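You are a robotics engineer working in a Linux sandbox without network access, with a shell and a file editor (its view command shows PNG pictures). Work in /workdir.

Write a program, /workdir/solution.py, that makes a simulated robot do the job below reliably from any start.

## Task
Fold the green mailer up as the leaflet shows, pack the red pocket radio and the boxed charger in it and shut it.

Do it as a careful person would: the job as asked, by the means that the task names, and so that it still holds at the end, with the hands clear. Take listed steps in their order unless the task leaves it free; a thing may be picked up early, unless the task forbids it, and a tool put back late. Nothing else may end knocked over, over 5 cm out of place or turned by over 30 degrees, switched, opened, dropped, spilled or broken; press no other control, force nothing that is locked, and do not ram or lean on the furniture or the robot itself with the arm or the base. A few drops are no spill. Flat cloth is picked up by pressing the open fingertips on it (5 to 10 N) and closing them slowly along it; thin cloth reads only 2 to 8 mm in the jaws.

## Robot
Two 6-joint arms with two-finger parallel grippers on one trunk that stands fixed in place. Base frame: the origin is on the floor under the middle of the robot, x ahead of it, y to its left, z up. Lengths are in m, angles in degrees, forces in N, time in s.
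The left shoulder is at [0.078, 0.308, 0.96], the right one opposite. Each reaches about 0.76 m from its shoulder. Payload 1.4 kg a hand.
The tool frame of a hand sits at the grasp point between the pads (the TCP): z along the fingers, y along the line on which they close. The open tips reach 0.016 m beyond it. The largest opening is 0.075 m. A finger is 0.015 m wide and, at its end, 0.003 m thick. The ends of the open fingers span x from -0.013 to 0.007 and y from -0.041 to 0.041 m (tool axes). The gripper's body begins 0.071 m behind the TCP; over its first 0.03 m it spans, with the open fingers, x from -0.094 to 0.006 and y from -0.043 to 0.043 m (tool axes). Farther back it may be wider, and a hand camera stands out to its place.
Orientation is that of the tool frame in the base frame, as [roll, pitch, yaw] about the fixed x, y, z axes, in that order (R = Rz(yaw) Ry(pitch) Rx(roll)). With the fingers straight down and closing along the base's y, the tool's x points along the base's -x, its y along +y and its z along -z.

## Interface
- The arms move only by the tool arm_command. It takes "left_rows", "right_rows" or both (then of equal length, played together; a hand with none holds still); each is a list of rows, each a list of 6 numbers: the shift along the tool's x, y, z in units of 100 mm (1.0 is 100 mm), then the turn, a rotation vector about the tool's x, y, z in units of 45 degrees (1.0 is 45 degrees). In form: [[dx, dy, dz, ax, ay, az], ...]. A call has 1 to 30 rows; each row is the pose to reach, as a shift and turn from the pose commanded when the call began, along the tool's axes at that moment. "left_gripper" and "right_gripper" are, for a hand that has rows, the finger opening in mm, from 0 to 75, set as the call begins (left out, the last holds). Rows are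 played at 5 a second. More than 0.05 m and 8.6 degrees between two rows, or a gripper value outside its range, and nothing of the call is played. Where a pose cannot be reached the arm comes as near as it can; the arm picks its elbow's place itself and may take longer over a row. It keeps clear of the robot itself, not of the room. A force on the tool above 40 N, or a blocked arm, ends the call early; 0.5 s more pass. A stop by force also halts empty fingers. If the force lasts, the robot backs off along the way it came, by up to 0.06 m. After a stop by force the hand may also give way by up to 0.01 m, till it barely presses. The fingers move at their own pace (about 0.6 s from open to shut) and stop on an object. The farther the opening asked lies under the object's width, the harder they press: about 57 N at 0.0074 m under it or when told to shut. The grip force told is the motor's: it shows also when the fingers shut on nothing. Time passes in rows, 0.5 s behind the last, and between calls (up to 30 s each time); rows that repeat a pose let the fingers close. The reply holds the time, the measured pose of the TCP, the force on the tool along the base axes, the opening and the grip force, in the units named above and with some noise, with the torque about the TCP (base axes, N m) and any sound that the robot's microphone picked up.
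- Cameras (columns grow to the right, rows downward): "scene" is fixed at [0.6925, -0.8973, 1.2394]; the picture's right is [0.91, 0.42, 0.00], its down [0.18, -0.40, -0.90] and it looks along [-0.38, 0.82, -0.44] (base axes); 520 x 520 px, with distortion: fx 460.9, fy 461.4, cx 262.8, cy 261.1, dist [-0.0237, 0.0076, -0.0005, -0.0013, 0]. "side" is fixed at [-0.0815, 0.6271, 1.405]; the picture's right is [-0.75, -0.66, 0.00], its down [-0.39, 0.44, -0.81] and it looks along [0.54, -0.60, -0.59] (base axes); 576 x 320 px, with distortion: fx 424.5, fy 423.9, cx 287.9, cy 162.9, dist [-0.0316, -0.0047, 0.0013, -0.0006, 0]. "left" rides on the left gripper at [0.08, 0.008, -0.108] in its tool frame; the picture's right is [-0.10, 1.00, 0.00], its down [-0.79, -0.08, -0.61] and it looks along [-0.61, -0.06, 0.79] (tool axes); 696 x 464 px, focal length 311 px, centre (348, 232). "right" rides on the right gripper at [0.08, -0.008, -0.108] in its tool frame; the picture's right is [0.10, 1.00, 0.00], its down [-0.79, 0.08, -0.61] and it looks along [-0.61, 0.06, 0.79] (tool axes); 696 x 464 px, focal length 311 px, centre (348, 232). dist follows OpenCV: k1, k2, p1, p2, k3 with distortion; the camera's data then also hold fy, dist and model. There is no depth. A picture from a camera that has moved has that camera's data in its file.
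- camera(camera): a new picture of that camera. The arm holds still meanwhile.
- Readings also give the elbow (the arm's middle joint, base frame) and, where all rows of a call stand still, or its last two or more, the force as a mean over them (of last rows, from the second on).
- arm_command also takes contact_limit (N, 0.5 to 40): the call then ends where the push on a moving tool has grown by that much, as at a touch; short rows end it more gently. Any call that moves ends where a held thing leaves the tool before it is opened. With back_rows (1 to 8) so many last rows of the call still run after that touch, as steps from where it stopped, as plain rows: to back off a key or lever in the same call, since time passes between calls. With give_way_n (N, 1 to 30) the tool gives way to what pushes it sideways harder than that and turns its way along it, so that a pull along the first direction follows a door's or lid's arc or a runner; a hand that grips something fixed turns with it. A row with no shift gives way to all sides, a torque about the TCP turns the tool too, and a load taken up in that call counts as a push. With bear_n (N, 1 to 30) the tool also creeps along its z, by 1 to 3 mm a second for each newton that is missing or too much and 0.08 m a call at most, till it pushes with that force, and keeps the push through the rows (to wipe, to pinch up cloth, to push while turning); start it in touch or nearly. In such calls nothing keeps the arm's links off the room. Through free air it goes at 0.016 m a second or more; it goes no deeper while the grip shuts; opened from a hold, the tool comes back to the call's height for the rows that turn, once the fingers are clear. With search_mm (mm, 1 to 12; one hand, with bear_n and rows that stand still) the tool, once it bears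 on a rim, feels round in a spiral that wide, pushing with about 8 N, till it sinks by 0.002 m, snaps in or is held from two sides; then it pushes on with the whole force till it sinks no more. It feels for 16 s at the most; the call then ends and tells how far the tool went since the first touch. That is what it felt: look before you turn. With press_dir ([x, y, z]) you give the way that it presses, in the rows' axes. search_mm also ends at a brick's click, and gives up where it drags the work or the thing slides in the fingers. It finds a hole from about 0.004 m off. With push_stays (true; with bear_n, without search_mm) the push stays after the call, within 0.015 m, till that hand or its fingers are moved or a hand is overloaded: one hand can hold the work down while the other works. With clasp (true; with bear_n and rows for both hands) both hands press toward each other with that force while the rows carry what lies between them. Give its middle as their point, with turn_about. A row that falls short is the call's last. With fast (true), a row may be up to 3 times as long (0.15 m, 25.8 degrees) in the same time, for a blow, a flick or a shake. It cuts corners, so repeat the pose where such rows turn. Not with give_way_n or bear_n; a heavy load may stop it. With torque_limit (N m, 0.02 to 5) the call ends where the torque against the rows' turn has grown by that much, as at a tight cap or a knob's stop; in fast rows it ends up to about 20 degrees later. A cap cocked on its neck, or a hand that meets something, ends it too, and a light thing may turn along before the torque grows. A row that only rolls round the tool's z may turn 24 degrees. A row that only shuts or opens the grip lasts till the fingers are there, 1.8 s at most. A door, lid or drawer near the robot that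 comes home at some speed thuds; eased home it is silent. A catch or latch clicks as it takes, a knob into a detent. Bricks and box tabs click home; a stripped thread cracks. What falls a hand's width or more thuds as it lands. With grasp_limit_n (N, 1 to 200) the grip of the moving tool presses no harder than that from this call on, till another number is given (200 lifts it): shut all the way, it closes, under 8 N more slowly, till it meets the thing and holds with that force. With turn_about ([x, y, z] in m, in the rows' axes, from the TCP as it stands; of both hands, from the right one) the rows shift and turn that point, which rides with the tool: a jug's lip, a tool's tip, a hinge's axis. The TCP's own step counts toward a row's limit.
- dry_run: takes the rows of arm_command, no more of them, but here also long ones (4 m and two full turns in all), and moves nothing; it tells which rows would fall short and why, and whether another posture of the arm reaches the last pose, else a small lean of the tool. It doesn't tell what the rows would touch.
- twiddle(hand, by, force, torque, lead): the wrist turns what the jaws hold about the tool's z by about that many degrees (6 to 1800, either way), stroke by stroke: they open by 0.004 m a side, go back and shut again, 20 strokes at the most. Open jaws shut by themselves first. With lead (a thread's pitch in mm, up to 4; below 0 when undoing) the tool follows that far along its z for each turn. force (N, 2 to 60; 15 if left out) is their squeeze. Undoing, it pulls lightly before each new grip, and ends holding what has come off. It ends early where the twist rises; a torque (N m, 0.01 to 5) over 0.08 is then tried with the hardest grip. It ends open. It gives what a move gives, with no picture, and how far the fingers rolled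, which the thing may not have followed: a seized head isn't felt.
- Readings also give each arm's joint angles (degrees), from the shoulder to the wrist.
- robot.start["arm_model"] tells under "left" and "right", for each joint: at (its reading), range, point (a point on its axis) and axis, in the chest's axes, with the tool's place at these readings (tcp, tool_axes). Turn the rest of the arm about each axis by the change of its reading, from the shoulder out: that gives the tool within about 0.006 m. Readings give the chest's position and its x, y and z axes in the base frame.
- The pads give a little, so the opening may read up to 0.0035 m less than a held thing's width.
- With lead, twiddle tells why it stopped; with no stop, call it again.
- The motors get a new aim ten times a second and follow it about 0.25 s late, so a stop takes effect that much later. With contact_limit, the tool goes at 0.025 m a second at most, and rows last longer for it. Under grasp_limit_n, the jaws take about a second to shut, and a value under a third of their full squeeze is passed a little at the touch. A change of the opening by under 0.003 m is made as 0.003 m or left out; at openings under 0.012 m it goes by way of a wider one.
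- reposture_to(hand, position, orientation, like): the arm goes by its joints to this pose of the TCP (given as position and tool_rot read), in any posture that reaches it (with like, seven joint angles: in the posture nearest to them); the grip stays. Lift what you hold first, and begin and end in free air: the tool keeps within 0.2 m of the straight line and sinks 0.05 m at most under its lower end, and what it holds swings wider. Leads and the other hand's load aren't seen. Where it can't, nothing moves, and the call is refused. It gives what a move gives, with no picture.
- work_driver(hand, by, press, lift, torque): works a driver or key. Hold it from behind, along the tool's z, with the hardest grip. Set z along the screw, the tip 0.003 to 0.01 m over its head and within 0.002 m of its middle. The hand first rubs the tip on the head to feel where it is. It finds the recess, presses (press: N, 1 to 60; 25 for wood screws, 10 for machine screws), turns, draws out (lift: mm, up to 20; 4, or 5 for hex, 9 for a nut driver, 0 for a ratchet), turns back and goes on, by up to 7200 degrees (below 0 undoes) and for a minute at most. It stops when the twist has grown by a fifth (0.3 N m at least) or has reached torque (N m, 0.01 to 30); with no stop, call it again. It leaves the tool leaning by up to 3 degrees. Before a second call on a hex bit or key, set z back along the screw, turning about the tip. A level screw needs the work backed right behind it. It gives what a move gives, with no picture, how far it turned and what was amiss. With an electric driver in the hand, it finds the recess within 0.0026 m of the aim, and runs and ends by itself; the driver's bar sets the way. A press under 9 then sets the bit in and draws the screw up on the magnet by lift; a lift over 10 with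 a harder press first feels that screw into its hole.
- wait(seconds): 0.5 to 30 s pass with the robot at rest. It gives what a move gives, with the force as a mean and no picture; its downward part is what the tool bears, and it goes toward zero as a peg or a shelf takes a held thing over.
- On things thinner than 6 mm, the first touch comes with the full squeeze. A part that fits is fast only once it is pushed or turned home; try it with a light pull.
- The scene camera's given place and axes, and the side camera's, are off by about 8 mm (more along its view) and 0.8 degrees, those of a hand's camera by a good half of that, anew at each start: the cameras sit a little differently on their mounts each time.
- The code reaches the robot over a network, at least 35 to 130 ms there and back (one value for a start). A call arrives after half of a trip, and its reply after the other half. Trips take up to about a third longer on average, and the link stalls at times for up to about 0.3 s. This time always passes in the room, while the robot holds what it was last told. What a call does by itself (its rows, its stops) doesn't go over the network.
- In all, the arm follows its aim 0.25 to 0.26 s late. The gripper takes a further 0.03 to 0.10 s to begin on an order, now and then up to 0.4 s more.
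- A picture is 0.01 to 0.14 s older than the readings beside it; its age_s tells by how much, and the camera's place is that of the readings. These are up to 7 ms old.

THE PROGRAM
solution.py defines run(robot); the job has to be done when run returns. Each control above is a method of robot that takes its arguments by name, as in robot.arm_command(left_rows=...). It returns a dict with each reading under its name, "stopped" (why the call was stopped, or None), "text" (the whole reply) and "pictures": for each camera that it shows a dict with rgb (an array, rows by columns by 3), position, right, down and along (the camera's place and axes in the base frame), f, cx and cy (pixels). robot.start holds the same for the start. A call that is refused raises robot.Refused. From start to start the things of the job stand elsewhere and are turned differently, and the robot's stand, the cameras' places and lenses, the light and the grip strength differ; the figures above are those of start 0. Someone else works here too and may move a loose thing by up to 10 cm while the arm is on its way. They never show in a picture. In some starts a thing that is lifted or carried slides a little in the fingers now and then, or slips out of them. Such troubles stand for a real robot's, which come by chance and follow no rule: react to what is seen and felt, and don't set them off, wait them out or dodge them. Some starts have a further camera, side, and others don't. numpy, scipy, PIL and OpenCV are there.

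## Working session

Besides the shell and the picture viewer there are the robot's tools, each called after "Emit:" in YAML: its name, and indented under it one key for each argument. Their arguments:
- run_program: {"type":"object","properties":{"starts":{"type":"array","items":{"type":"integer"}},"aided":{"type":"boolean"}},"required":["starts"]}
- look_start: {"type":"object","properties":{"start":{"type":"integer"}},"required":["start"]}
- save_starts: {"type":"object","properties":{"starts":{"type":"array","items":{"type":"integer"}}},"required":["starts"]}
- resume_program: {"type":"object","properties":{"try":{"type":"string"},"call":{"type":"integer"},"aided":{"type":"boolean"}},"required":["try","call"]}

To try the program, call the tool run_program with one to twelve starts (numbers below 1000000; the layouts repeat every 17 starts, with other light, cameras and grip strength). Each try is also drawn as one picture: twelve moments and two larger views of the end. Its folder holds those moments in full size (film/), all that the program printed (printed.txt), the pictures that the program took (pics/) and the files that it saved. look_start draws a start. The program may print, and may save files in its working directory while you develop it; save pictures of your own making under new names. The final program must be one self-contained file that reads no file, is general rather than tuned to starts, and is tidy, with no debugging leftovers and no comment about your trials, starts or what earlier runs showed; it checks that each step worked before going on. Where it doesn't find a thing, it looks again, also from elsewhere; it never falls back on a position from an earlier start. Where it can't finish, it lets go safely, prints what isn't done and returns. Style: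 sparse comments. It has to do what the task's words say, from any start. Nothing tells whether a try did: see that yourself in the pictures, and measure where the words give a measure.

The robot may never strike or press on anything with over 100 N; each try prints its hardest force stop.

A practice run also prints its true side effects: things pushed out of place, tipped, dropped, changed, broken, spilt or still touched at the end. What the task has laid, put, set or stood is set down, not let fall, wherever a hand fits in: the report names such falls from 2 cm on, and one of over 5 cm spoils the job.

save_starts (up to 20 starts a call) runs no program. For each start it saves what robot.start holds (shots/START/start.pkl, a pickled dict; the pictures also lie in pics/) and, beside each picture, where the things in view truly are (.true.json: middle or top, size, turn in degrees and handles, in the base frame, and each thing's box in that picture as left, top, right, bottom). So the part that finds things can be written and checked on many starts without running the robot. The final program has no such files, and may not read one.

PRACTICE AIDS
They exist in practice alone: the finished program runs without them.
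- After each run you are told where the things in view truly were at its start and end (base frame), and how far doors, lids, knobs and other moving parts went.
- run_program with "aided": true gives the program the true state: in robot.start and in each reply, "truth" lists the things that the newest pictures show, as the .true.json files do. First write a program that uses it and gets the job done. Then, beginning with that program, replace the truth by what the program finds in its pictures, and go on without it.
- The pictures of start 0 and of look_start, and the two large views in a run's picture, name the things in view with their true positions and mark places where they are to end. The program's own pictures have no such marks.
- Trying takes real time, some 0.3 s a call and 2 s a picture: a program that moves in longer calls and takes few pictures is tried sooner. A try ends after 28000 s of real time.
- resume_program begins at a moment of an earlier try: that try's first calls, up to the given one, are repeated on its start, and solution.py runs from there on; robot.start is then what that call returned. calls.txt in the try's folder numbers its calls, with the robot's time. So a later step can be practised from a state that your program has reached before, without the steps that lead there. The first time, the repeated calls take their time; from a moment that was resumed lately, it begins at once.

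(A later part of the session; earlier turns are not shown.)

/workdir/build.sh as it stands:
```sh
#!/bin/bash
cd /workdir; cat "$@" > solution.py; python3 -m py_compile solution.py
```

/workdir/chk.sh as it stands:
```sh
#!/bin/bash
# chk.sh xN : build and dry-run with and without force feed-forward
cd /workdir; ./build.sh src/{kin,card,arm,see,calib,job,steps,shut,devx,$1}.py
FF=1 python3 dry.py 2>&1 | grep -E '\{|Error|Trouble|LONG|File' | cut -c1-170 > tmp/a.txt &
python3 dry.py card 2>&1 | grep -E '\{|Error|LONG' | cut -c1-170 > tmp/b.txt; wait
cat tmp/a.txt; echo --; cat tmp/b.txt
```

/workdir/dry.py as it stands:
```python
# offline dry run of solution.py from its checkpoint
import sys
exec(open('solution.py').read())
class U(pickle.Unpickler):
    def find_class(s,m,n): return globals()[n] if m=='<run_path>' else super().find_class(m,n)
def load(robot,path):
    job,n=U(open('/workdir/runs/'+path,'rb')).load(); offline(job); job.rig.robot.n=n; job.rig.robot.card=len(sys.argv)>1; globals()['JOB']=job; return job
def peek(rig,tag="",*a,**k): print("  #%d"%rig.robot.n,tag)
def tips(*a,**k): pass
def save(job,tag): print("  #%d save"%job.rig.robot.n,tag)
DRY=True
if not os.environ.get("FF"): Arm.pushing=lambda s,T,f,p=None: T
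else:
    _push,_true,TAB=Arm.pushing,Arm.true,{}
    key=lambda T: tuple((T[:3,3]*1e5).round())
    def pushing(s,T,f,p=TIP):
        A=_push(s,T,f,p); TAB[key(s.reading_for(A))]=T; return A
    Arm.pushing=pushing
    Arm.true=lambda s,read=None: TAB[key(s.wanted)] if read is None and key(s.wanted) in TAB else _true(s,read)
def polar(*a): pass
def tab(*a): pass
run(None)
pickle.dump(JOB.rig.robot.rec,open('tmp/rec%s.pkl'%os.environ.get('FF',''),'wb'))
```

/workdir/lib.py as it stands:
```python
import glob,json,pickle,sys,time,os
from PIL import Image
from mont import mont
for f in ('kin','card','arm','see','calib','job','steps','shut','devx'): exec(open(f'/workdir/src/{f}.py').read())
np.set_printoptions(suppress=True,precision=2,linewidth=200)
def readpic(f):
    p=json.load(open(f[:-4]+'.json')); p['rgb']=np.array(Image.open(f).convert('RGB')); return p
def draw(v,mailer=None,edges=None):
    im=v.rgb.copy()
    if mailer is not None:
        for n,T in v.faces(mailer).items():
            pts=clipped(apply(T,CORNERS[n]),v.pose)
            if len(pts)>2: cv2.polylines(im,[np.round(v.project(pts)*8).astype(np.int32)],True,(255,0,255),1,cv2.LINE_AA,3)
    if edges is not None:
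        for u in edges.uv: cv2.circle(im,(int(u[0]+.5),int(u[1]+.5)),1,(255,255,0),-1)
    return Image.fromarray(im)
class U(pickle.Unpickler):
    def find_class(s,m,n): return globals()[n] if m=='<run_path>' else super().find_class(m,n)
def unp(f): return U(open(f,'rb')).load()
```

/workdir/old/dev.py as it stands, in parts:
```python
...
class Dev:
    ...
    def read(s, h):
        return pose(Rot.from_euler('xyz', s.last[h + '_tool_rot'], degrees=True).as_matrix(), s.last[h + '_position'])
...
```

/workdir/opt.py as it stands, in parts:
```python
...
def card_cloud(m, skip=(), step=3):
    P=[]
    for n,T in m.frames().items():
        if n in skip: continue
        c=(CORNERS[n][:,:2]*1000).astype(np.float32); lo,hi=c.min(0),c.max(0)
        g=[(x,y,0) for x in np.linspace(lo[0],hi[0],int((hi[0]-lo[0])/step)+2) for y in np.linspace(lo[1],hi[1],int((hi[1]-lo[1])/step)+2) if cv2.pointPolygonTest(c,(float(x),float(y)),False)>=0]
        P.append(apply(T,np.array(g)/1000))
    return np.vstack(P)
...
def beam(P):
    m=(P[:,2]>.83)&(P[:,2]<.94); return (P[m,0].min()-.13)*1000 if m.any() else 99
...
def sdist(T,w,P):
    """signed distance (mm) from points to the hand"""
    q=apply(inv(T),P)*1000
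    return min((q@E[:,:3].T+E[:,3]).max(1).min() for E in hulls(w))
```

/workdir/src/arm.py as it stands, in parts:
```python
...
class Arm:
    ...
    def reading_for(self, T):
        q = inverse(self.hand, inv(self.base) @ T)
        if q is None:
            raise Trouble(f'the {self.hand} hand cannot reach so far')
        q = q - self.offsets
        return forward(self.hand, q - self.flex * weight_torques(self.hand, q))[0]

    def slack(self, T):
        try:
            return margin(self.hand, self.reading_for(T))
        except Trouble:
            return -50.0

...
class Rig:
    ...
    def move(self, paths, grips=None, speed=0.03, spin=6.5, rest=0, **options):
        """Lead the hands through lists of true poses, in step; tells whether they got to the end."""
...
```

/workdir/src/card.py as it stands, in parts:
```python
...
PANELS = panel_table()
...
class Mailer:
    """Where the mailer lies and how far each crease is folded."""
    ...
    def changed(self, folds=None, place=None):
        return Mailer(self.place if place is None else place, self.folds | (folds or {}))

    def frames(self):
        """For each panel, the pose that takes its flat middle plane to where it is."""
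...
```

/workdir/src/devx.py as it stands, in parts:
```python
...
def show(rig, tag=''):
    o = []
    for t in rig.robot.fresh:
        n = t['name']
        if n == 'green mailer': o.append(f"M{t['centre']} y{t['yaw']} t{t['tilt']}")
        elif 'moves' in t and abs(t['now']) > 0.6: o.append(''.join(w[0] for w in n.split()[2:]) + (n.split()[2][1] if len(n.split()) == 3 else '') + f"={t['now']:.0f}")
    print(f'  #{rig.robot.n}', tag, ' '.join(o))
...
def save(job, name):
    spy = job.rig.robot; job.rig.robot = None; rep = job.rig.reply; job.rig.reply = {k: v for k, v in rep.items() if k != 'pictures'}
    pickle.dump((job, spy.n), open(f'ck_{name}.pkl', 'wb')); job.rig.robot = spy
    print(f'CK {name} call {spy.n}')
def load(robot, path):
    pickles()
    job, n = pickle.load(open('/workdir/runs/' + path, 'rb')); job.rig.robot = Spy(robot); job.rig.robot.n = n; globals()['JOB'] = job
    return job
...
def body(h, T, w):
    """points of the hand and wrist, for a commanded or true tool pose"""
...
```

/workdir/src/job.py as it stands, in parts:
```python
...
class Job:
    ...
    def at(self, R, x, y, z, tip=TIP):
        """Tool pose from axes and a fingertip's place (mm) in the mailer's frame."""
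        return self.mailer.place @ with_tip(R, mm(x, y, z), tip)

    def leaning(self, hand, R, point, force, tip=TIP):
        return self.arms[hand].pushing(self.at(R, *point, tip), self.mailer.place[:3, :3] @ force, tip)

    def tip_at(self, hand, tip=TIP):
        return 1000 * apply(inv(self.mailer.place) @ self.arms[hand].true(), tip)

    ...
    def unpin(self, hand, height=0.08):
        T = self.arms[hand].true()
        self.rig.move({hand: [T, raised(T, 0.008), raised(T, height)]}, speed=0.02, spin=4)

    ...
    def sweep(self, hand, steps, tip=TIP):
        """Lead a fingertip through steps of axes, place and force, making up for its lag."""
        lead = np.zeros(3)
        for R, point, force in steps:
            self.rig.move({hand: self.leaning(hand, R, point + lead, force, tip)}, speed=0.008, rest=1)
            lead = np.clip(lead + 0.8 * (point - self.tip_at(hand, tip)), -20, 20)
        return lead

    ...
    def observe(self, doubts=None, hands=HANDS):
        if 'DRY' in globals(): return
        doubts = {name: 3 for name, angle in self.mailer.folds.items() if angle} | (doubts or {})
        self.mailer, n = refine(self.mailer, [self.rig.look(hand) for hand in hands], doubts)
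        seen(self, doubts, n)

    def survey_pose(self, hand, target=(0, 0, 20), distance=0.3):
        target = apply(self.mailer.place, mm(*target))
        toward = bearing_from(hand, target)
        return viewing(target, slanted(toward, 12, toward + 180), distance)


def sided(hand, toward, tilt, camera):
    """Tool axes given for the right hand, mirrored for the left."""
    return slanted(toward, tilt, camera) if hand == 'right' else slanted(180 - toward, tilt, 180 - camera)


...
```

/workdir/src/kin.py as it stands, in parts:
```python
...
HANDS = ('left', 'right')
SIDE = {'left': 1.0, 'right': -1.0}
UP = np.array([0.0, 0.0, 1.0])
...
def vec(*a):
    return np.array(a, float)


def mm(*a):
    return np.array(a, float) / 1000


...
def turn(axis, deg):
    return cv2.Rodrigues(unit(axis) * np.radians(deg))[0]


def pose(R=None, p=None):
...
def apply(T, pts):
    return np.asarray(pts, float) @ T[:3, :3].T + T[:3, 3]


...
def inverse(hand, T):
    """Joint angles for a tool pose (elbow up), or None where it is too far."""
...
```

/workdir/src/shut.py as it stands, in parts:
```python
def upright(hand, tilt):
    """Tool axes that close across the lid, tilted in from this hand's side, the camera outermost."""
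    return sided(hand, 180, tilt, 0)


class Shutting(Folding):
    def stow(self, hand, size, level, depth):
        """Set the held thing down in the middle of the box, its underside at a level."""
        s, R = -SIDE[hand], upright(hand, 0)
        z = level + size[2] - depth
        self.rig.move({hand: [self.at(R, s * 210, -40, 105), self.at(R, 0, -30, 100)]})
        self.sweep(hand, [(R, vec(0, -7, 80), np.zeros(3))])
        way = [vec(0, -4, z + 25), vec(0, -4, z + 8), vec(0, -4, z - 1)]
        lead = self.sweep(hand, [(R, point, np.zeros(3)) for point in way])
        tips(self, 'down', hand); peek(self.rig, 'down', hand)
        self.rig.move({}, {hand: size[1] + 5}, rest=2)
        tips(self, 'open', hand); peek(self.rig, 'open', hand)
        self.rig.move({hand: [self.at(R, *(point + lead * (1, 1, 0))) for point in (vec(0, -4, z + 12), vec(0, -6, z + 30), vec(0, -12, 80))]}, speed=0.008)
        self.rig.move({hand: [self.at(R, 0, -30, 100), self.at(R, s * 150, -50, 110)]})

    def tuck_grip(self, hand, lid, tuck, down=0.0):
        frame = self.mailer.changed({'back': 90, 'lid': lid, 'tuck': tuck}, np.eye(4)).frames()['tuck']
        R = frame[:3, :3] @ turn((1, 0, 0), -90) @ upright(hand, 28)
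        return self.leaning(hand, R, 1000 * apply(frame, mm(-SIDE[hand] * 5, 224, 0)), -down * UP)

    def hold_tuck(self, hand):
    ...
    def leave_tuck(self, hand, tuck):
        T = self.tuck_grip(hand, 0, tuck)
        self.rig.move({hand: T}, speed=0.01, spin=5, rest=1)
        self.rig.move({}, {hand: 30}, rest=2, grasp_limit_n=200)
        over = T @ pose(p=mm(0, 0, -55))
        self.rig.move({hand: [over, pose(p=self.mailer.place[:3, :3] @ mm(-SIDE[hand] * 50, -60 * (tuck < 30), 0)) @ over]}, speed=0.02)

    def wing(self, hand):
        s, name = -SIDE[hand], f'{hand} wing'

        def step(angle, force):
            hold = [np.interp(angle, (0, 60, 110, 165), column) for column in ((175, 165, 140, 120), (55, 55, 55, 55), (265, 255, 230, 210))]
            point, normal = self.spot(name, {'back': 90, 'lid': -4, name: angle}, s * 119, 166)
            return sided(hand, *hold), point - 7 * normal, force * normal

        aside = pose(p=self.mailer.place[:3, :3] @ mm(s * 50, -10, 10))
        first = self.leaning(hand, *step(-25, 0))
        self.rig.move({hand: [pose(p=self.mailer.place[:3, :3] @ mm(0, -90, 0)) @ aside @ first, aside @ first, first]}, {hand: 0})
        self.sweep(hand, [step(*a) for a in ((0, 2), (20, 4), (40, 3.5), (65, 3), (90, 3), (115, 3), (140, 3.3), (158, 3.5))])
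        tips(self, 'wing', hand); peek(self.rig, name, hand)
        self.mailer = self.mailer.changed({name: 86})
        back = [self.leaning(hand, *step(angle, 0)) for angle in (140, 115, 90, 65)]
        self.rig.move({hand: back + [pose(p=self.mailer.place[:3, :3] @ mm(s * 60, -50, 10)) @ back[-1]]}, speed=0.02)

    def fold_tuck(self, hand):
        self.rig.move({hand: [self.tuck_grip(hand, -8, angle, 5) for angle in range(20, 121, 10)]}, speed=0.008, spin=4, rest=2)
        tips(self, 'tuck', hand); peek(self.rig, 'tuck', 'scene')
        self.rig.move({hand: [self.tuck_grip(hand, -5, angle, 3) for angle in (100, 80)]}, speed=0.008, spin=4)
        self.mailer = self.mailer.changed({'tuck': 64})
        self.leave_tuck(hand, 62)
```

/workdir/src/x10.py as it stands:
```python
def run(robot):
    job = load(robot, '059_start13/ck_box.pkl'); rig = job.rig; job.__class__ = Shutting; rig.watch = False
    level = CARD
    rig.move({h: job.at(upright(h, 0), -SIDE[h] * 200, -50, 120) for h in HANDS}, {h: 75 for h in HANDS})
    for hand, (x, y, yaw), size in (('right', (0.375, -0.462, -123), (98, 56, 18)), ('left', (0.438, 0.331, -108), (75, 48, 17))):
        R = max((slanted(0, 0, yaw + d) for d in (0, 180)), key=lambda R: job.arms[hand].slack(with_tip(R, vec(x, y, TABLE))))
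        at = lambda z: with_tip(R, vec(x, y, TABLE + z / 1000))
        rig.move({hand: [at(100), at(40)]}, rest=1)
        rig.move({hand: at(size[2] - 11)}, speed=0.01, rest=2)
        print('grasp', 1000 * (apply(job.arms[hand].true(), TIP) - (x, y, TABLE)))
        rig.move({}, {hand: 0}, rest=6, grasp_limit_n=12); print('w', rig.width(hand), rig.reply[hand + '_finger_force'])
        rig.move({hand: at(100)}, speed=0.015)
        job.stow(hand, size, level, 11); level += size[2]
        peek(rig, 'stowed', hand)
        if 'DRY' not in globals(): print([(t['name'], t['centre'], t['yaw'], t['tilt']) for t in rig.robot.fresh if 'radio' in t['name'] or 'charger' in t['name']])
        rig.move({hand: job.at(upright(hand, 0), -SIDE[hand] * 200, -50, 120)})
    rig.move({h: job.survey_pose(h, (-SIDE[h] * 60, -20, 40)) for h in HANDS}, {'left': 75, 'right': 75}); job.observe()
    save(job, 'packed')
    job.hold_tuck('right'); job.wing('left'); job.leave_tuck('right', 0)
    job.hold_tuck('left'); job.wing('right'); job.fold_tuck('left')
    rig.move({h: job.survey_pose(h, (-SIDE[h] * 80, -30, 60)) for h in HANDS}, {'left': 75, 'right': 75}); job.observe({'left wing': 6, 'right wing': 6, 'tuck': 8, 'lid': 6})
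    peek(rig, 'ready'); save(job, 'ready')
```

```bash
cd /workdir; cat > t10.py <<'E'
from opt import *
job=unp('runs/059_start13/ck_box.pkl')[0]; job.__class__=Shutting; M=job.mailer.place
F={**{k:90 for k in PANELS if k not in('base','lid','tuck','left wing','right wing')}}
m=Mailer(M,F); top=cKDTree(card_cloud(m,[n for n in PANELS if n not in('lid','tuck','left wing','right wing')])); front=card_cloud(m,[n for n in PANELS if n!='front']); back=card_cloud(m,[n for n in PANELS if n not in('back','lid')])
for hand in HANDS:
  for al in (10,14,18):
    for tilt in (0,):
      R=turn((1,0,0),al)@upright(hand,tilt); T=job.at(R,0,8,11)
      print(hand,al,tilt,'top',round(top.query(body(hand,T,61))[0].min()*1000),'front',round(sdist(T,61,front),1),'back',round(sdist(T,61,back),1),'j',round(job.arms[hand].slack(T)))
for hand in HANDS:
  for cam in (0,180):
    for beta in (0,15,28,40):
      out=[]
      for t in (0,30,60,90,120):
        mm_=m.changed({'lid':-8 if t else 0,'tuck':t,'left wing':88,'right wing':88}); fr=mm_.changed(place=np.eye(4)).frames()['tuck']
        R=fr[:3,:3]@turn((1,0,0),-90)@sided(hand,180,beta,cam); T=job.at(R,*(1000*apply(fr,mm(-SIDE[hand]*5,224,0))))
        a=job.arms[hand]; q=inverse(hand,a.reading_for(T)); c=card_cloud(mm_,('tuck','lid'),5)
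        out.append((round(a.slack(T)),round(sdist(T,3,c)),round(beam(body(hand,T,3))),q[3:].round().astype(int).tolist()))
      print(hand,cam,beta,*out)
E
python3 t10.py
```

```text
left 10 0 top 1 front -0.9 back 1.1 j 42
left 14 0 top 7 front -5.8 back 7.0 j 47
left 18 0 top 13 front -10.9 back 11.4 j 51
right 10 0 top 1 front -0.9 back 1.1 j 49
right 14 0 top 7 front -5.8 back 7.0 j 54
right 18 0 top 13 front -10.9 back 11.4 j 60Traceback (most recent call last):
  File "/workdir/t10.py", line 17, in <module>
    a=job.arms[hand]; q=inverse(hand,a.reading_for(T)); c=card_cloud(mm_,('tuck','lid'),5)
                                     ~~~~~~~~~~~~~^^^
  File "<string>", line 54, in reading_for
lib.Trouble: the left hand cannot reach so far
```

```bash
cd /workdir; python3 - <<'E'
s=open('t10.py').read()
s=s.replace("for tilt in (0,):","for x in (0,12,24):").replace("upright(hand,tilt); T=job.at(R,0,8,11)","upright(hand,0); T=job.at(R,SIDE[hand]*x,al-2,11)").replace("print(hand,al,tilt,'top',round(top.query(body(hand,T,61))","print(hand,al,x,'top',round(top.query(body(hand,T,61)[250:])").replace("(10,14,18)","(6,9,12,15)")
s=s.replace("a=job.arms[hand]; q=","a=job.arms[hand]\n        if a.slack(T)==-50: out.append('--'); continue\n        q=")
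open('t10.py','w').write(s)
E
python3 t10.py
```

```text
left 6 0 top 3 front 0.2 back -0.7 j 37
left 6 12 top 11 front 0.2 back -0.7 j 34
left 6 24 top 14 front 0.2 back -0.7 j 29
left 9 0 top 7 front -0.6 back 0.5 j 41
left 9 12 top 16 front -0.6 back 0.5 j 38
left 9 24 top 16 front -0.6 back 0.5 j 32
left 12 0 top 13 front -1.6 back 2.0 j 44
left 12 12 top 17 front -1.6 back 2.0 j 41
left 12 24 top 17 front -1.6 back 2.0 j 36
left 15 0 top 19 front -2.9 back 3.5 j 47
left 15 12 top 19 front -2.9 back 3.5 j 44
left 15 24 top 19 front -2.9 back 3.5 j 39
right 6 0 top 3 front 0.2 back -0.7 j 44
right 6 12 top 8 front 0.2 back -0.7 j 42
right 6 24 top 11 front 0.2 back -0.7 j 41
right 9 0 top 1 front -0.6 back 0.5 j 48
right 9 12 top 8 front -0.6 back 0.5 j 46
right 9 24 top 16 front -0.6 back 0.5 j 44
right 12 0 top 8 front -1.6 back 2.0 j 52
right 12 12 top 12 front -1.6 back 2.0 j 50
right 12 24 top 17 front -1.6 back 2.0 j 48
right 15 0 top 9 front -2.9 back 3.5 j 55
right 15 12 top 17 front -2.9 back 3.5 j 54
right 15 24 top 19 front -2.9 back 3.5 j 52
left 0 0 -- (23, 68, 292, [65, 108, -41]) (44, 49, 202, [21, 134, -43]) (23, 34, 48, [-47, 155, -72]) (-36, 8, 50, [-124, 148, -126])
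left 0 15 (9, 74, 297, [79, 79, -47]) (45, 73, 292, [43, 96, -47]) (58, 66, 199, [-1, 120, -53]) (23, 56, 34, [-65, 138, -79]) (-35, 5, 52, [-123, 133, -115])
left 0 28 (30, 73, 296, [58, 69, -48]) (60, 70, 291, [28, 84, -50]) (53, 57, 200, [-17, 106, -59]) (13, 44, 32, [-75, 121, -82]) (-35, 5, 60, [-123, 117, -110])
left 0 40 (46, 67, 277, [42, 59, -48]) (66, 63, 274, [14, 72, -52]) (45, 45, 196, [-28, 92, -63]) (6, 32, 38, [-82, 104, -83]) (-36, 5, 60, [-124, 100, -107])
left 180 0 (-10, 66, 298, [83, 90, 128]) (-13, 61, 291, [51, 106, 131]) (-11, 41, 199, [7, 130, 129]) (14, 27, 34, [-64, 149, 104]) (-49, 8, 63, [-137, 143, 61])
left 180 15 (-6, 54, 294, [62, 78, 124]) (-7, 47, 283, [32, 92, 125]) (-1, 28, 197, [-14, 113, 119]) (10, 6, 41, [-78, 127, 98]) (-44, -8, 71, [-132, 123, 71])
left 180 28 (-5, 40, 281, [46, 67, 123]) (-3, 32, 253, [18, 79, 121]) (5, 19, 197, [-27, 96, 113]) (4, 0, 57, [-84, 106, 96]) (-41, -11, 72, [-129, 104, 75])
left 180 40 (-5, 25, 259, [32, 56, 123]) (-2, 20, 256, [5, 66, 120]) (8, 8, 207, [-37, 79, 110]) (2, -4, 80, [-86, 87, 95]) (-35, -11, 90, [-123, 85, 77])
right 0 0 (-13, 71, 298, [101, 91, -51]) (32, 68, 292, [56, 106, -48]) (49, 49, 199, [9, 129, -51]) (27, 34, 36, [-61, 146, -76]) (-39, 8, 58, [-127, 140, -114])
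right 0 15 (13, 74, 298, [75, 78, -54]) (47, 73, 293, [41, 92, -54]) (51, 66, 199, [-8, 113, -59]) (14, 56, 28, [-74, 127, -80]) (-40, 5, 61, [-128, 123, -107])
right 0 28 (26, 73, 298, [62, 66, -57]) (58, 70, 293, [30, 78, -57]) (43, 57, 199, [-19, 96, -64]) (6, 44, 27, [-82, 108, -82]) (-42, 5, 60, [-130, 105, -103])
right 0 40 (37, 67, 288, [51, 55, -58]) (58, 63, 286, [20, 65, -60]) (38, 45, 199, [-27, 80, -67]) (1, 32, 36, [-87, 89, -83]) (-42, 5, 60, [-130, 86, -101])
right 180 0 (-2, 66, 299, [80, 91, 120]) (-4, 61, 293, [47, 103, 122]) (-2, 41, 202, [-2, 122, 120]) (12, 27, 29, [-76, 136, 101]) (-50, 8, 68, [-138, 132, 73])
right 180 15 (3, 54, 297, [66, 77, 115]) (2, 47, 289, [33, 87, 116]) (6, 28, 202, [-17, 102, 112]) (4, 6, 39, [-84, 112, 98]) (-47, -8, 74, [-135, 109, 79])
right 180 28 (5, 40, 288, [55, 65, 113]) (6, 32, 263, [23, 72, 112]) (11, 19, 201, [-26, 83, 107]) (2, 0, 60, [-86, 91, 96]) (-43, -11, 76, [-131, 89, 83])
right 180 40 (7, 25, 268, [45, 53, 111]) (8, 20, 265, [14, 58, 110]) (13, 8, 212, [-33, 67, 105]) (3, -4, 88, [-85, 72, 95]) (-37, -11, 99, [-125, 70, 85])
```

```bash
cd /workdir; python3 - <<'E'
s=open('src/shut.py').read()
a=s.index("    def stow("); b=s.index("    def tuck_grip")
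s=s[:a]+'''    def stow(self, hand, size, level, depth):
        """Set the held thing down in the box, its underside at a level; the hand leans away from the lid."""
        s, R = -SIDE[hand], turn((1, 0, 0), 11) @ upright(hand, 0)
        spot = vec(-s * 10, 9, level + size[2] - depth + size[1] * 0.095)
        over = lambda height: spot - height * R[:, 2]
        self.rig.move({hand: [self.at(R, s * 210, -45, 105), self.at(R, -s * 10, -35, 105)]})
        lead = self.sweep(hand, [(R, over(height), np.zeros(3)) for height in (65, 50, 25, 8, -1)])
        tips(self, 'down', hand); peek(self.rig, 'down', hand)
        self.rig.move({}, {hand: size[1] + 5}, rest=2)
        tips(self, 'open', hand); peek(self.rig, 'open', hand)
        self.rig.move({hand: [self.at(R, *(over(height) + lead * (1, 1, 0))) for height in (12, 30, 70)]}, speed=0.008)
        self.rig.move({hand: [self.at(R, 0, -35, 100), self.at(R, s * 180, -45, 110)]})

    def retire(self, *hands):
        self.rig.move({hand: self.at(sided(hand, 130, 20, 310), -SIDE[hand] * 215, -45, 150) for hand in hands})

'''+s[b:]
s=s.replace("range(20, 121, 10)","range(12, 83, 10)").replace("self.tuck_grip(hand, -8, angle, 5)","self.tuck_grip(hand, -10, angle + 2, 5)").replace("for angle in (100, 80)]","for angle in (70, 55)]").replace("{'tuck': 64}","{'tuck': 42}").replace("self.leave_tuck(hand, 62)","self.leave_tuck(hand, 40)").replace("upright(hand, 28)","upright(hand, 20)")
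s+='''
    def shut(self, front, rear):
        """One hand bends the tuck in and leads it behind the front wall while the other lowers the lid."""
        def on_lid(lid, force):
            point, normal = self.spot('lid', {'back': 89, 'lid': lid}, -SIDE[rear] * 45, 109.3 + np.interp(lid, (0, 50), (75, 62)))
            return sided(rear, 176, 55, 266), point - np.interp(lid, (0, 90), (7, 4)) * normal, force * normal

        def on_tuck(lid, tuck, force, reach=36):
            point, normal = self.spot('tuck', {'back': 89, 'lid': lid, 'tuck': tuck}, -SIDE[front] * 20, 209.3 + reach)
            return sided(front, 125, np.interp(lid + tuck, (45, 110, 175), (20, 30, 55)), 305), point - 5 * normal, force * normal

        R, point, _ = on_tuck(0, 42, 0)
        self.rig.move({front: [self.at(R, point[0], -50, 240), self.at(R, point[0], point[1], 240), self.at(R, *(point + 12 * UP))]}, {front: 0})
        first = self.leaning(rear, *on_lid(-8, 0))
        aside = pose(p=self.mailer.place[:3, :3] @ mm(-SIDE[rear] * 90, 0, 0))
        self.rig.move({rear: [aside @ first, first]}, {rear: 0})
        lead = {front: self.sweep(front, [on_tuck(0, tuck, force) for tuck, force in ((55, 2.5), (75, 4), (95, 5), (116, 5.5))])}
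        tips(self, 'bent', front); peek(self.rig, 'bent', 'scene')
        lead[rear] = np.zeros(3)
        for lid, tuck, reach, push, press in ((5, 116, 36, 5.5, 2), (18, 116, 36, 5.5, 4.5), (32, 116, 36, 5.5, 4.5), (44, 116, 36, 5.5, 4), (54, 116, 36, 5.5, 4),
                                              (62, 114, 33, 5.5, 4), (70, 108, 23, 4, 3.5)):
            steps = {front: on_tuck(lid, tuck, push, reach), rear: on_lid(lid, press)}
            self.rig.move({hand: self.leaning(hand, R, point + lead[hand], force) for hand, (R, point, force) in steps.items()}, speed=0.008, rest=1)
            for hand, (_, point, _) in steps.items():
                lead[hand] = np.clip(lead[hand] + 0.7 * (point - self.tip_at(hand)), -12, 12)
            print(lid, lead); peek(self.rig, 'lower', front)
        R, point, _ = steps[front]
        self.rig.move({front: [self.at(R, *(point + shift)) for shift in (vec(0, -15, 3), vec(-SIDE[front] * 70, -35, 45))]}, speed=0.015)
        peek(self.rig, 'away', front)
        self.rig.move({rear: [self.leaning(rear, *on_lid(lid, force)) for lid, force in ((76, 4), (84, 6), (92, 9))]}, speed=0.006, rest=3)
        tips(self, 'home', rear); peek(self.rig, 'home', front)
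        self.unpin(rear)
        peek(self.rig, 'free', front)
'''
open('src/shut.py','w').write(s)
s=open('src/x10.py').read()
s=s.replace("rig.move({h: job.at(upright(h, 0), -SIDE[h] * 200, -50, 120) for h in HANDS}, {h: 75 for h in HANDS})","job.retire(*HANDS)").replace("rig.move({hand: job.at(upright(hand, 0), -SIDE[hand] * 200, -50, 120)})","job.retire(hand)")
s=s.replace("job.hold_tuck('right'); job.wing('left'); job.leave_tuck('right', 0)","job.retire(*HANDS); job.hold_tuck('right'); job.wing('left'); job.leave_tuck('right', 0); job.retire('right')")
s+="    job.retire(*HANDS); job.shut('left', 'right'); job.retire(*HANDS); peek(rig, 'end')\n"
open('src/x10.py','w').write(s)
E
./chk.sh x10 | grep -vE "^  #[0-9]+ \{'[lr]:(left wing|right wing|tuck|lid)': -?[0-9]\}"
```

```text
  #382 {'where': (15, [-94.0, -43.0, -86.0], [-133.0, -30.0, -162.0]), 'hands': 1}
  #383 {'where': (0, [-94.0, -43.0, -86.0], [-133.0, -31.0, -162.0]), 'hands': 9}
  #390 {'where': (1, [-94.0, -43.0, -86.0], [-133.0, -31.0, -162.0]), 'hands': 12}
  #397 {'where': (2, [-123.0, 40.0, -134.0], [-90.0, 56.0, -71.0]), 'hands': 7}
  #398 {'where': (3, [-133.0, 26.0, -153.0], [-94.0, 43.0, -86.0]), 'hands': 3}
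  #399 {'where': (0, [-135.0, 25.0, -167.0], [-94.0, 43.0, -86.0]), 'hands': 4}
  #400 {'where': (0, [-119.0, 14.0, -167.0], [-90.0, 56.0, -71.0]), 'hands': 5}
  #401 {'where': (0, [-132.0, 29.0, -181.0], [-94.0, 43.0, -71.0]), 'hands': 13}
  #402 {'where': (0, [-132.0, 29.0, -181.0], [-79.0, 30.0, -59.0]), 'hands': 20}
  #404 {'where': (5, [-119.0, 13.0, -167.0], [-90.0, 56.0, -71.0]), 'hands': 4}
  #405 {'where': (1, [-122.0, 41.0, -134.0], [-90.0, 56.0, -71.0]), 'hands': 9}
5 {'left': array([-0.,  0.,  0.]), 'right': array([0., 0., 0.])}
18 {'left': array([0., 0., 0.]), 'right': array([0., 0., 0.])}
32 {'left': array([0., 0., 0.]), 'right': array([0., 0., 0.])}
44 {'left': array([0., 0., 0.]), 'right': array([0., 0., 0.])}
54 {'left': array([ 0.,  0., -0.]), 'right': array([-0.,  0.,  0.])}
62 {'left': array([0., 0., 0.]), 'right': array([-0.,  0.,  0.])}
70 {'left': array([ 0., -0.,  0.]), 'right': array([-0.,  0., -0.])}
  #461 {'lbeam': -3}
  #464 {'lbeam': 4}
--
  #382 {'where': (15, [-94.0, -43.0, -86.0], [-133.0, -30.0, -162.0]), 'hands': 1}
  #383 {'where': (0, [-94.0, -43.0, -86.0], [-133.0, -31.0, -162.0]), 'hands': 9}
  #388 {'r:lid': 1, 'r:left wing': 2}
  #390 {'where': (1, [-94.0, -43.0, -86.0], [-133.0, -31.0, -162.0]), 'hands': 12}
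  #397 {'where': (2, [-123.0, 40.0, -134.0], [-90.0, 56.0, -71.0]), 'hands': 7}
  #398 {'where': (3, [-133.0, 26.0, -153.0], [-94.0, 43.0, -86.0]), 'hands': 3}
  #399 {'where': (0, [-135.0, 25.0, -167.0], [-94.0, 43.0, -86.0]), 'hands': 4}
  #400 {'where': (0, [-119.0, 14.0, -167.0], [-90.0, 56.0, -71.0]), 'hands': 5}
  #401 {'where': (0, [-132.0, 29.0, -181.0], [-90.0, 30.0, -71.0]), 'hands': 10}
  #402 {'where': (0, [-132.0, 29.0, -181.0], [-79.0, 31.0, -59.0]), 'hands': 18}
  #404 {'where': (5, [-119.0, 13.0, -167.0], [-90.0, 56.0, -71.0]), 'hands': 4}
  #405 {'where': (1, [-122.0, 41.0, -134.0], [-90.0, 56.0, -71.0]), 'hands': 9}
  #449 {'r:lid': 3, 'r:right wing': 4}
  #454 {'l:tuck': -1, 'r:lid': -1, 'r:tuck': -1, 'r:right wing': -1}
5 {'left': array([ 0.2,  0.5, -0.9]), 'right': array([ 0.3,  0.5, -0.3])}
  #455 {'l:tuck': 1, 'r:lid': -1, 'r:tuck': -1, 'r:right wing': -1}
18 {'left': array([ 0.2,  0.6, -0.9]), 'right': array([ 0.3,  0.6, -0.4])}
  #456 {'r:lid': -1, 'r:tuck': -1, 'r:right wing': -1}
32 {'left': array([ 0.3,  0.6, -0.9]), 'right': array([ 0.3,  0.7, -0.4])}
  #457 {'r:lid': -1, 'r:tuck': 1, 'r:right wing': -1}
44 {'left': array([1.2, 1.1, 2.2]), 'right': array([ 0.3,  0.7, -0.4])}
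  #458 {'r:lid': 0, 'r:right wing': -1}
54 {'left': array([1.5, 1.3, 3. ]), 'right': array([ 0.3,  0.8, -0.2])}
  #459 {'r:lid': -1, 'r:right wing': -1}
62 {'left': array([1.7, 1.4, 3.1]), 'right': array([0.2, 1.2, 0.8])}
  #460 {'r:lid': 2, 'r:right wing': -1}
70 {'left': array([1.8, 1.4, 3.2]), 'right': array([0.1, 1.9, 2.6])}
  #461 {'lbeam': -3}
  #462 {'r:lid': 3, 'r:right wing': -1}
  #463 {'r:right wing': -1, 'r:tuck': 1}
  #464 {'lbeam': 4}
```

```bash
cd /workdir; python3 - <<'E'
s=open('src/shut.py').read()
s=s.replace("-SIDE[hand] * 215, -45, 150)","-SIDE[hand] * 290, -60, 150)")
s=s.replace("[self.at(R, *(point + shift)) for shift in (vec(0, -15, 3), vec(-SIDE[front] * 70, -35, 45))]","[self.at(R, *(point + (0, -16, 4))), self.at(sided(front, 140, 35, 320), -SIDE[front] * 100, -70, 110)]")
open('src/shut.py','w').write(s)
E
./chk.sh x10 | grep -vE "^  #[0-9]+ \{('[lr]:(left wing|right wing|tuck|lid)': -?[0-9],? ?)+\}|array"
```

```text
--
```

Emit:
resume_program:
  try: "059_start13"
  call: 376
  aided: true

```text
start 13: the program ran to its end; ended at 837 s after 116 calls; force stops 0; side effects: none; picture: runs/060_start13/film.png
truly, at the start (base frame, m): green mailer middle [0.395, -0.043, 0.741], turned 150.0 degrees; red pocket radio middle [0.375, -0.462, 0.749], turned -123.0 degrees; green mailer inside top [0.393, -0.046, 0.743], turned 150.0 degrees; boxed charger middle [0.438, 0.331, 0.748], turned -108.0 degrees; green mailer right front ear middle [0.338, 0.082, 0.741], turned to -0.0 degrees (shut 90.0, open 0.0); green mailer right wall top middle [0.261, 0.035, 0.741], turned to -0.0 degrees (shut 90.0, open 0.0); green mailer right outer wall middle [0.289, 0.019, 0.741], turned to -0.0 degrees (shut 90.0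, open 0.0); green mailer right inner wall middle [0.234, 0.051, 0.741], turned to -0.0 degrees (shut 90.0, open 0.0); green mailer front wall middle [0.436, 0.026, 0.741], turned to 0.0 degrees (shut 90.0, open 0.0); green mailer right back ear middle [0.258, -0.054, 0.741], turned to 0.0 degrees (shut 90.0, open 0.0); green mailer lid middle [0.314, -0.18, 0.741], turned to -0.0 degrees (shut 90.0, open 0.0); green mailer back wall middle [0.354, -0.112, 0.741], turned to -0.0 degrees (shut 90.0, open 0.0); green mailer right lid wing middle [0.225, -0.129, 0.741], turned to 0.0 degrees (shut 90.0, open 0.0); green mailer tuck flap middle [0.276, -0.245, 0.741], turned to -0.0 degrees (shut 90.0, open 0.0); green mailer left lid wing middle [0.403, -0.233, 0.741], turned to 0.0 degrees (shut 90.0, open 0.0); green mailer left back ear middle [0.452, -0.168, 0.741], turned to 0.0 degrees (shut 90.0, open 0.0)
truly, at the end (base frame, m): green mailer middle [0.276, 0.075, 0.742], turned -81.0 degrees; red pocket radio middle [0.283, 0.09, 0.752], turned -83.0 degrees; green mailer inside top [0.279, 0.075, 0.743], turned -81.0 degrees; boxed charger middle [0.289, 0.06, 0.769], turned 97.0 degrees; green mailer left lid wing middle [0.28, 0.162, 0.843], turned to 80.3 degrees (shut 90.0, open 0.0); green mailer left wall top middle [0.262, 0.164, 0.799], turned to 94.8 degrees (shut 90.0, open 0.0); green mailer left back ear middle [0.29, 0.168, 0.769], turned to 89.5 degrees (shut 90.0, open 0.0); green mailer left outer wall middle [0.261, 0.167, 0.771], turned to 89.5 degrees (shut 90.0, open 0.0); green mailer left inner wall middle [0.262, 0.16, 0.771], turned to 84.5 degrees (shut 90.0, open 0.0); green mailer tuck flap middle [0.281, 0.076, 0.912], turned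 to 38.9 degrees (shut 90.0, open 0.0); green mailer lid middle [0.313, 0.081, 0.848], turned to 12.7 degrees (shut 90.0, open 0.0); green mailer left front ear middle [0.233, 0.159, 0.769], turned to 89.4 degrees (shut 90.0, open 0.0); green mailer back wall middle [0.326, 0.083, 0.771], turned to 91.3 degrees (shut 90.0, open 0.0); green mailer front wall middle [0.224, 0.067, 0.77], turned to 89.5 degrees (shut 90.0, open 0.0); green mailer right lid wing middle [0.308, -0.01, 0.843], turned to 70.5 degrees (shut 90.0, open 0.0); green mailer right wall top middle [0.289, -0.014, 0.799], turned to 95.0 degrees (shut 90.0, open 0.0)
truly, parts that move: green mailer right front ear turns from 90 (shut) to 0 (open) degrees: -0 at the start, -0 to 90.3 on the way, 89.4 at the end; green mailer right wall top turns from 90 (shut) to 0 (open) degrees: -0 at the start, -0 to 99.4 on the way, 95 at the end; green mailer right outer wall turns from 90 (shut) to 0 (open) degrees: -0 at the start, -0 to 90.4 on the way, 89.5 at the end; green mailer right inner wall turns from 90 (shut) to 0 (open) degrees: -0 at the start, -2 to 109.3 on the way, 84.1 at the end; green mailer front wall turns from 90 (shut) to 0 (open) degrees: 0 at the start, 0 to 89.9 on the way, 89.5 at the end; green mailer right back ear turns from 90 (shut) to 0 (open) degrees: 0 at the start, 0 to 90 on the way, 89.5 at the end; green mailer lid turns from 90 (shut) to 0 (open) degrees: -0 at the start, -2.9 to 26.3 on the way, 12.7 at the end; green mailer back wall turns from 90 (shut) to 0 (open) degrees: -0 at the start, -0 to 91.3 on the way, 91.3 at the end
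 b=91/90 t=40/38 rfe=90/89 rbe=90/89 ro=91/90 rt=90/94 ri=90/85 rw=83/78 lfe=90/89 lbe=90/89 lo=90/90 lt=90/95 li=90/84 lw=87/81 l=-1/1
  #462 ready M[0.383, -0.033, 0.742] y-89.0 t0 llw=81 rlw=78 lwt=95 rwt=94 rfe=89 lfe=89 tf=38 low=90 row=90 riw=85 liw=84 fw=90
CK ready call 462
  #469 bent l [-24.7  31.6 161.4] lag [ -1.4 -12.7 -20.6] F [-2.6 -0.6  3.7] w 0
  #470 bent M[0.367, -0.031, 0.741] y-83.0 t0 tf=39 rlw=78 li=2 llw=81 rwt=94 bw=91 riw=85 row=90 lwt=95 rfe=89 lbe=90 liw=84
5 {'left': array([  8. , -12. ,  -3.3]), 'right': array([0.9, 6.2, 2.6])}
  #472 lower M[0.367, -0.031, 0.741] y-83.0 t0 tf=39 rlw=78 li=12 llw=81 rwt=94 rbe=90 riw=85 row=90 bw=91 lwt=95 rfe=89 liw=84
18 {'left': array([  4.3, -12. , -12. ]), 'right': array([ 1.3, 12. ,  7.2])}
  #474 lower M[0.367, -0.031, 0.741] y-83.0 t0 tf=39 rlw=78 li=21 rwt=94 llw=81 riw=85 row=90 bw=91 rfe=89 lwt=95 liw=84 fw=90
32 {'left': array([ -1.8, -12. , -12. ]), 'right': array([ 0.5, 12. , 10. ])}
  #476 lower M[0.367, -0.031, 0.741] y-83.0 t0 tf=39 rlw=77 li=26 rwt=94 llw=81 riw=85 row=90 rfe=89 bw=91 lwt=95 fw=90 liw=84
44 {'left': array([ -8.4, -12. , -12. ]), 'right': array([0.1, 8.3, 7.4])}
  #478 lower M[0.367, -0.031, 0.742] y-83.0 t0 tf=39 rlw=77 li=26 rwt=95 llw=81 riw=84 row=90 rfe=89 bw=91 lwt=95 fw=90 liw=84
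54 {'left': array([-12., -12., -12.]), 'right': array([ 0.3, -1.4,  0.9])}
  #480 lower M[0.367, -0.031, 0.741] y-83.0 t0 tf=42 rlw=76 li=26 rwt=95 llw=80 riw=84 row=90 rfe=89 bw=91 lwt=95 fw=90 liw=84
62 {'left': array([-12., -12., -12.]), 'right': array([  0.6, -12. ,  -6.4])}
  #482 lower M[0.364, -0.033, 0.741] y-85.0 t0 tf=45 rlw=75 li=26 rwt=95 llw=80 riw=84 row=90 bw=91 rfe=89 lwt=95 fw=90 liw=84 low=90
70 {'left': array([-12., -12., -12.]), 'right': array([ -0.4, -12. , -11.1])}
  #484 lower M[0.354, -0.039, 0.741] y-90.0 t0 tf=46 rlw=74 li=26 rwt=95 riw=84 row=90 bw=91 llw=80 rfe=89 lwt=95 fw=90 liw=84
  #486 away M[0.309, 0.034, 0.742] y-95.0 t0 tf=39 li=26 rlw=73 rwt=95 row=90 llw=80 riw=84 rfe=89 lwt=95 bw=91 fw=90 liw=84
  #487 home r [ 59.3 -21.7  27.7] lag [-1.   2.1  2.1] F [ 0.2  0.5 -0.2] w 0
  #488 home M[0.309, 0.034, 0.742] y-95.0 t0 tf=39 li=26 row=90 riw=84 rwt=95 llw=80 rlw=72 rfe=89 lwt=95 bw=91 fw=90 liw=84
  #490 free M[0.309, 0.034, 0.742] y-95.0 t0 tf=39 li=26 rlw=71 llw=80 rwt=95 row=90 riw=84 lwt=95 bw=91 rfe=89 fw=90 liw=84
  #492 end M[0.276, 0.075, 0.742] y-81.0 t0 llw=80 lwt=95 lbe=90 low=90 liw=84 tf=39 li=13 lfe=89 bw=91 fw=90 rlw=70 rwt=95
```

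```bash
cd /workdir; head -32 runs/060_start13/printed.txt | cut -c1-200
```

```text
grasp [-1.9 -0.7  6.6]
w 55.9 9.4
  #387 down r [-8.1  8.1 13.6] lag [-2.2  2.2  2.7] F [ 0.1  0.1 -0.9] w 56
  #388 down M[0.384, -0.031, 0.742] y-89.0 t0 bw=89 fw=90 liw=84 low=90 lbe=89 lwt=95 lfe=89 li=-2 riw=85 rbe=89 row=90 rfe=89
  #389 open r [-8.2  8.6 13.8] lag [-2.   1.8  2.5] F [ 0.4 -0.8 -0.1] w 61
  #390 open M[0.384, -0.03, 0.742] y-88.0 t0 bw=90 fw=90 liw=84 lbe=89 low=90 lwt=95 lfe=89 li=-1 riw=85 rbe=89 row=90 rfe=89
  #393 stowed M[0.384, -0.03, 0.742] y-88.0 t0 rwt=94 rlw=-1 rfe=89 row=90 riw=85 rbe=89 fw=90 li=-1 tf=-1 bw=90 llw=-1 lwt=95
[('red pocket radio', [0.391, -0.016, 0.752], -88.0, 0), ('boxed charger', [0.438, 0.331, 0.748], -108.0, 0)]
grasp [-0.6  0.4  5.8]
w 47.6 12.4
  #405 down l [13.  11.7 29.2] lag [-1.8 -1.4  4.3] F [ 6.7  4.4 -1.3] w 48
  #406 down M[0.384, -0.03, 0.742] y-88.0 t0 bw=90 fw=90 riw=85 rwt=94 rbe=89 row=90 li=-1 liw=84 lwt=95 lbe=89 low=90 lfe=89
  #407 open l [13.2 10.9 29.8] lag [-2.1 -0.6  3.6] F [-1.3 -0.9 -0.1] w 53
  #408 open M[0.384, -0.03, 0.742] y-88.0 t0 bw=90 fw=90 riw=85 rwt=94 rbe=89 li=-1 row=90 liw=84 lwt=95 lbe=89 low=90 lfe=89
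  #411 stowed M[0.384, -0.03, 0.742] y-88.0 t0 lwt=95 llw=-1 lfe=89 low=90 liw=84 lbe=89 fw=90 li=-1 tf=-1 bw=90 rlw=-1 rwt=94
[('red pocket radio', [0.391, -0.016, 0.752], -88.0, 0), ('boxed charger', [0.394, -0.046, 0.769], 91.0, 0)]
  #415 SEEN [384.8 -28.7] -87.7 n 201 true ([0.384, -0.03], -88.0) f=89/90 b=88/90 rfe=90/89 rbe=90/89 ro=91/90 rt=90/94 ri=90/85 lfe=90/89 lbe=90/89 lo=91/90 lt=90/95 li=90/84
CK packed call 415
  #420 tuck held r [  7.1  55.2 170.8] lag [  5.8  -6.4 -23.4] F [-0.3 -2.3  6.6] w 2
  #421 held M[0.384, -0.03, 0.742] y-88.0 t0 li=-1 rlw=-1 llw=-1 bw=90 rwt=94 lwt=95 rbe=89 riw=85 row=90 fw=90 lbe=89
  #430 wing l [-51.7  38.2 118.4] lag [ 2.4  6.3 10.5] F [-3.1 -4.3  2. ] w 0
  #431 left wing M[0.383, -0.031, 0.742] y-88.0 t1 tf=2 llw=157 li=-1 lwt=95 lbe=89 liw=84 low=90 bw=90 lfe=89 rlw=-1 fw=90 rwt=94
  #440 tuck held l [ -6.4  56.3 170. ] lag [ -8.2  -5.9 -25. ] F [-1.3 -0.1  7. ] w 2
  #441 held M[0.384, -0.031, 0.742] y-88.0 t0 li=-2 llw=81 rlw=-1 bw=90 lwt=95 rwt=94 lbe=89 liw=84 low=90 rbe=89 fw=90 riw=85
  #450 wing r [ 53.3  35.3 113.2] lag [-2.8  9.8 11.8] F [ 0.5 -1.6  1.4] w 0
  #451 right wing M[0.384, -0.031, 0.742] y-88.0 t1 tf=2 rlw=150 li=-2 rwt=94 rbe=89 riw=85 row=90 llw=81 rfe=89 bw=90 fw=90 lwt=95
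  #453 tuck l [ -6.5  54.7 161.9] lag [ -8.3  -7.8 -33.3] F [ 0.7 -1.1  6.6] w 2
  #454 tuck M[0.384, -0.031, 0.746] y-88.0 t5 tf=78 li=1 llw=81 rlw=78 rwt=94 rfe=89 lwt=95 row=90 bw=90 riw=85 fw=90 liw=84
  #461 SEEN [384.7 -31. ] -88.1 n 308 true ([0.383, -0.033], -89.0) f=89/90 b=91/90 t=40/38 rfe=90/89 rbe=90/89 ro=91/90 rt=90/94 ri=90/85 rw=83/78 lfe=90/89 lbe=90/89 lo=90/90 lt=90/95 li=90/84 lw=87
  #462 ready M[0.383, -0.033, 0.742] y-89.0 t0 llw=81 rlw=78 lwt=95 rwt=94 rfe=89 lfe=89 tf=38 low=90 row=90 riw=85 liw=84 fw=90
CK ready call 462
  #469 bent l [-24.7  31.6 161.4] lag [ -1.4 -12.7 -20.6] F [-2.6 -0.6  3.7] w 0
```

```bash
cd /workdir; python3 - <<'E'
s=open('src/shut.py').read()
s=s.replace("self.tuck_grip(hand, -10, angle + 2, 5)","self.tuck_grip(hand, -5, angle, 5)")
s=s.replace("(140, 3.3), (158, 3.5))","(140, 3.8), (160, 4.5), (173, 5), (176, 5))").replace("{name: 86}","{name: 89}")
a=s.index("        def on_tuck("); b=s.index("        tips(self, 'bent'")
s=s[:a]+'''        def on_tuck(lid, tuck, force, reach=36):
            point, normal = self.spot('tuck', {'back': 90, 'lid': lid, 'tuck': tuck}, -SIDE[front] * 15, 209.3 + reach)
            return sided(front, 135, np.interp(lid, (0, 50), (64, 58)), 45), point - 5.5 * normal, force * normal

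        R = sided(front, 135, 71, 45)
        flank = mm(-6, -9 * np.sign(R[2, 1]), -6)
        rim = lambda tuck: self.spot('tuck', {'back': 90, 'tuck': tuck}, -SIDE[front] * 30, 260.3)[0] + 1.5 * UP
        self.rig.move({front: [self.at(R, *(rim(40) + shift), flank) for shift in (vec(-SIDE[front] * 90, -50, 25), 25 * UP, 3 * UP)]}, {front: 0})
        self.sweep(front, [(R, rim(tuck), -force * UP) for tuck, force in ((52, 2), (68, 3), (86, 4))], flank)
        tips(self, 'flank', front, flank); peek(self.rig, 'flank', 'scene')
        lead = {front: self.sweep(front, [on_tuck(0, tuck, 5.5) for tuck in (102, 116)])}
        first = self.leaning(rear, *on_lid(-6, 0))
        aside = pose(p=self.mailer.place[:3, :3] @ mm(-SIDE[rear] * 90, 0, 0))
        self.rig.move({rear: [aside @ first, first]}, {rear: 0})
'''+s[b:]
s=s.replace("self.at(sided(front, 140, 35, 320), -SIDE[front] * 100, -70, 110)","self.at(sided(front, 150, 45, 20), -SIDE[front] * 110, -70, 110)")
s=s.replace("print(lid, lead); peek","print(lid, *lead.values()); peek")
open('src/shut.py','w').write(s)
open('src/x11.py','w').write('''def run(robot):
    job = load(robot, '060_start13/ck_packed.pkl'); rig = job.rig; job.__class__ = Shutting; rig.watch = True
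    job.retire(*HANDS); job.hold_tuck('right'); job.wing('left'); job.leave_tuck('right', 0); job.retire('right')
    job.hold_tuck('left'); job.wing('right'); job.fold_tuck('left')
    rig.move({h: job.survey_pose(h, (-SIDE[h] * 80, -30, 60)) for h in HANDS}, {'left': 75, 'right': 75}); job.observe({'left wing': 6, 'right wing': 6, 'tuck': 8, 'lid': 6})
    peek(rig, 'ready'); save(job, 'ready')
    job.retire(*HANDS); job.shut('left', 'right'); peek(rig, 'end')
''')
s=open('src/devx.py').read()
s=s.replace("elif 'moves' in t and abs(t['now']) > 0.6:","elif 'moves' in t and abs(t['now']) > 0.6 and not (getattr(rig, 'brief', 0) and any(w in n for w in (' ear', 'wall'))):")
open('src/devx.py','w').write(s)
E
sed -i 's/rig.watch = True/rig.watch = rig.brief = True/' src/x11.py
./chk.sh x11 | grep -vE "^  #[0-9]+ \{('[lr]:(left wing|right wing|tuck|lid)': -?[0-9],? ?)+\}|array"
```

```text
  #470 {'lbeam': 18}
  #471 {'lbeam': -6}
  #472 {'lbeam': -13}
  #473 {'lbeam': -18}
  #474 {'lbeam': -31}
--
  #470 {'r:lid': -1, 'r:tuck': 1, 'r:right wing': -1, 'lbeam': 18}
  #471 {'lbeam': -11, 'r:lid': -1, 'r:right wing': -1}
  #472 {'lbeam': -14, 'r:lid': -1, 'r:right wing': -1}
  #473 {'lbeam': -21, 'r:lid': 2, 'r:right wing': -1}
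  #474 {'lbeam': -31}
```

```bash
cd /workdir; cat > t11.py <<'E'
from opt import *
job=unp('runs/060_start13/ck_ready.pkl')[0]; job.__class__=Shutting; M=job.mailer.place
F={**{k:90 for k in PANELS if k not in('base','lid','tuck')}}
hand='left'; a=job.arms[hand]
for toward in (135,145,155):
  for tilt in (35,45,58,70):
    out=[]
    for lid,t,r in ((0,116,36),(54,116,36),(70,108,23)):
        m=Mailer(M,F|{'lid':lid,'tuck':t}); job.mailer=m
        p,n=job.spot('tuck',{},-15,209.3+r); R=sided(hand,toward,tilt,toward-90); T=job.at(R,*(p-5.5*n)); C=a.reading_for(a.pushing(T,M[:3,:3]@n*5.5))
        out.append((round(min(beam(body(hand,T,0)),beam(body(hand,C,0)))),round(sdist(T,0,card_cloud(m,[k for k in PANELS if k!='tuck'],2)),1),round(sdist(T,0,card_cloud(m,['tuck'],3))),round(a.slack(T))))
    print(toward,tilt,*out)
E
python3 t11.py
```

```text
135 35 (132, np.float64(2.7), 18, 34) (73, np.float64(0.4), 10, 41) (66, np.float64(0.5), 5, 42)
135 45 (116, np.float64(2.1), 18, 34) (61, np.float64(0.8), 13, 37) (46, np.float64(0.6), 6, 35)
135 58 (108, np.float64(1.4), 18, 33) (-5, np.float64(0.8), 17, 27) (-16, np.float64(0.6), 8, 26)
135 70 (34, np.float64(1.4), 20, 29) (-25, np.float64(0.8), 20, 7) (-31, np.float64(0.6), 8, 3)
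145 35 (133, np.float64(2.0), 19, 23) (76, np.float64(-0.2), 9, 30) (68, np.float64(-0.2), 3, 31)
145 45 (120, np.float64(1.4), 19, 24) (69, np.float64(0.2), 11, 30) (60, np.float64(0.2), 5, 31)
145 58 (113, np.float64(1.3), 19, 25) (5, np.float64(0.7), 14, 24) (-7, np.float64(0.6), 8, 23)
145 70 (48, np.float64(1.0), 20, 26) (-16, np.float64(0.7), 17, 2) (-22, np.float64(0.6), 8, -2)
155 35 (139, np.float64(2.0), 20, 12) (82, np.float64(0.1), 8, 19) (74, np.float64(-0.2), 2, 20)
155 45 (128, np.float64(1.6), 20, 13) (77, np.float64(0.1), 10, 20) (69, np.float64(-0.2), 3, 20)
155 58 (122, np.float64(1.1), 20, 16) (19, np.float64(0.1), 12, 21) (6, np.float64(-0.2), 6, 21)
155 70 (67, np.float64(1.0), 15, 20) (-1, np.float64(0.2), 15, 1) (-8, np.float64(0.1), 7, -4)
```

```bash
cd /workdir; sed -i 's/np.interp(lid, (0, 50), (64, 58))/np.interp(lid, (0, 40), (60, 43))/; s/self.at(sided(front, 150, 45, 20), -SIDE\[front\] \* 110, -70, 110)/self.at(sided(front, 140, 35, 40), -SIDE[front] * 110, -70, 110)/' src/shut.py; ./chk.sh x11 | grep -vE "^  #[0-9]+ \{('[lr]:(left wing|right wing|tuck|lid)': -?[0-9],? ?)+\}|array"
```

```text
--
```

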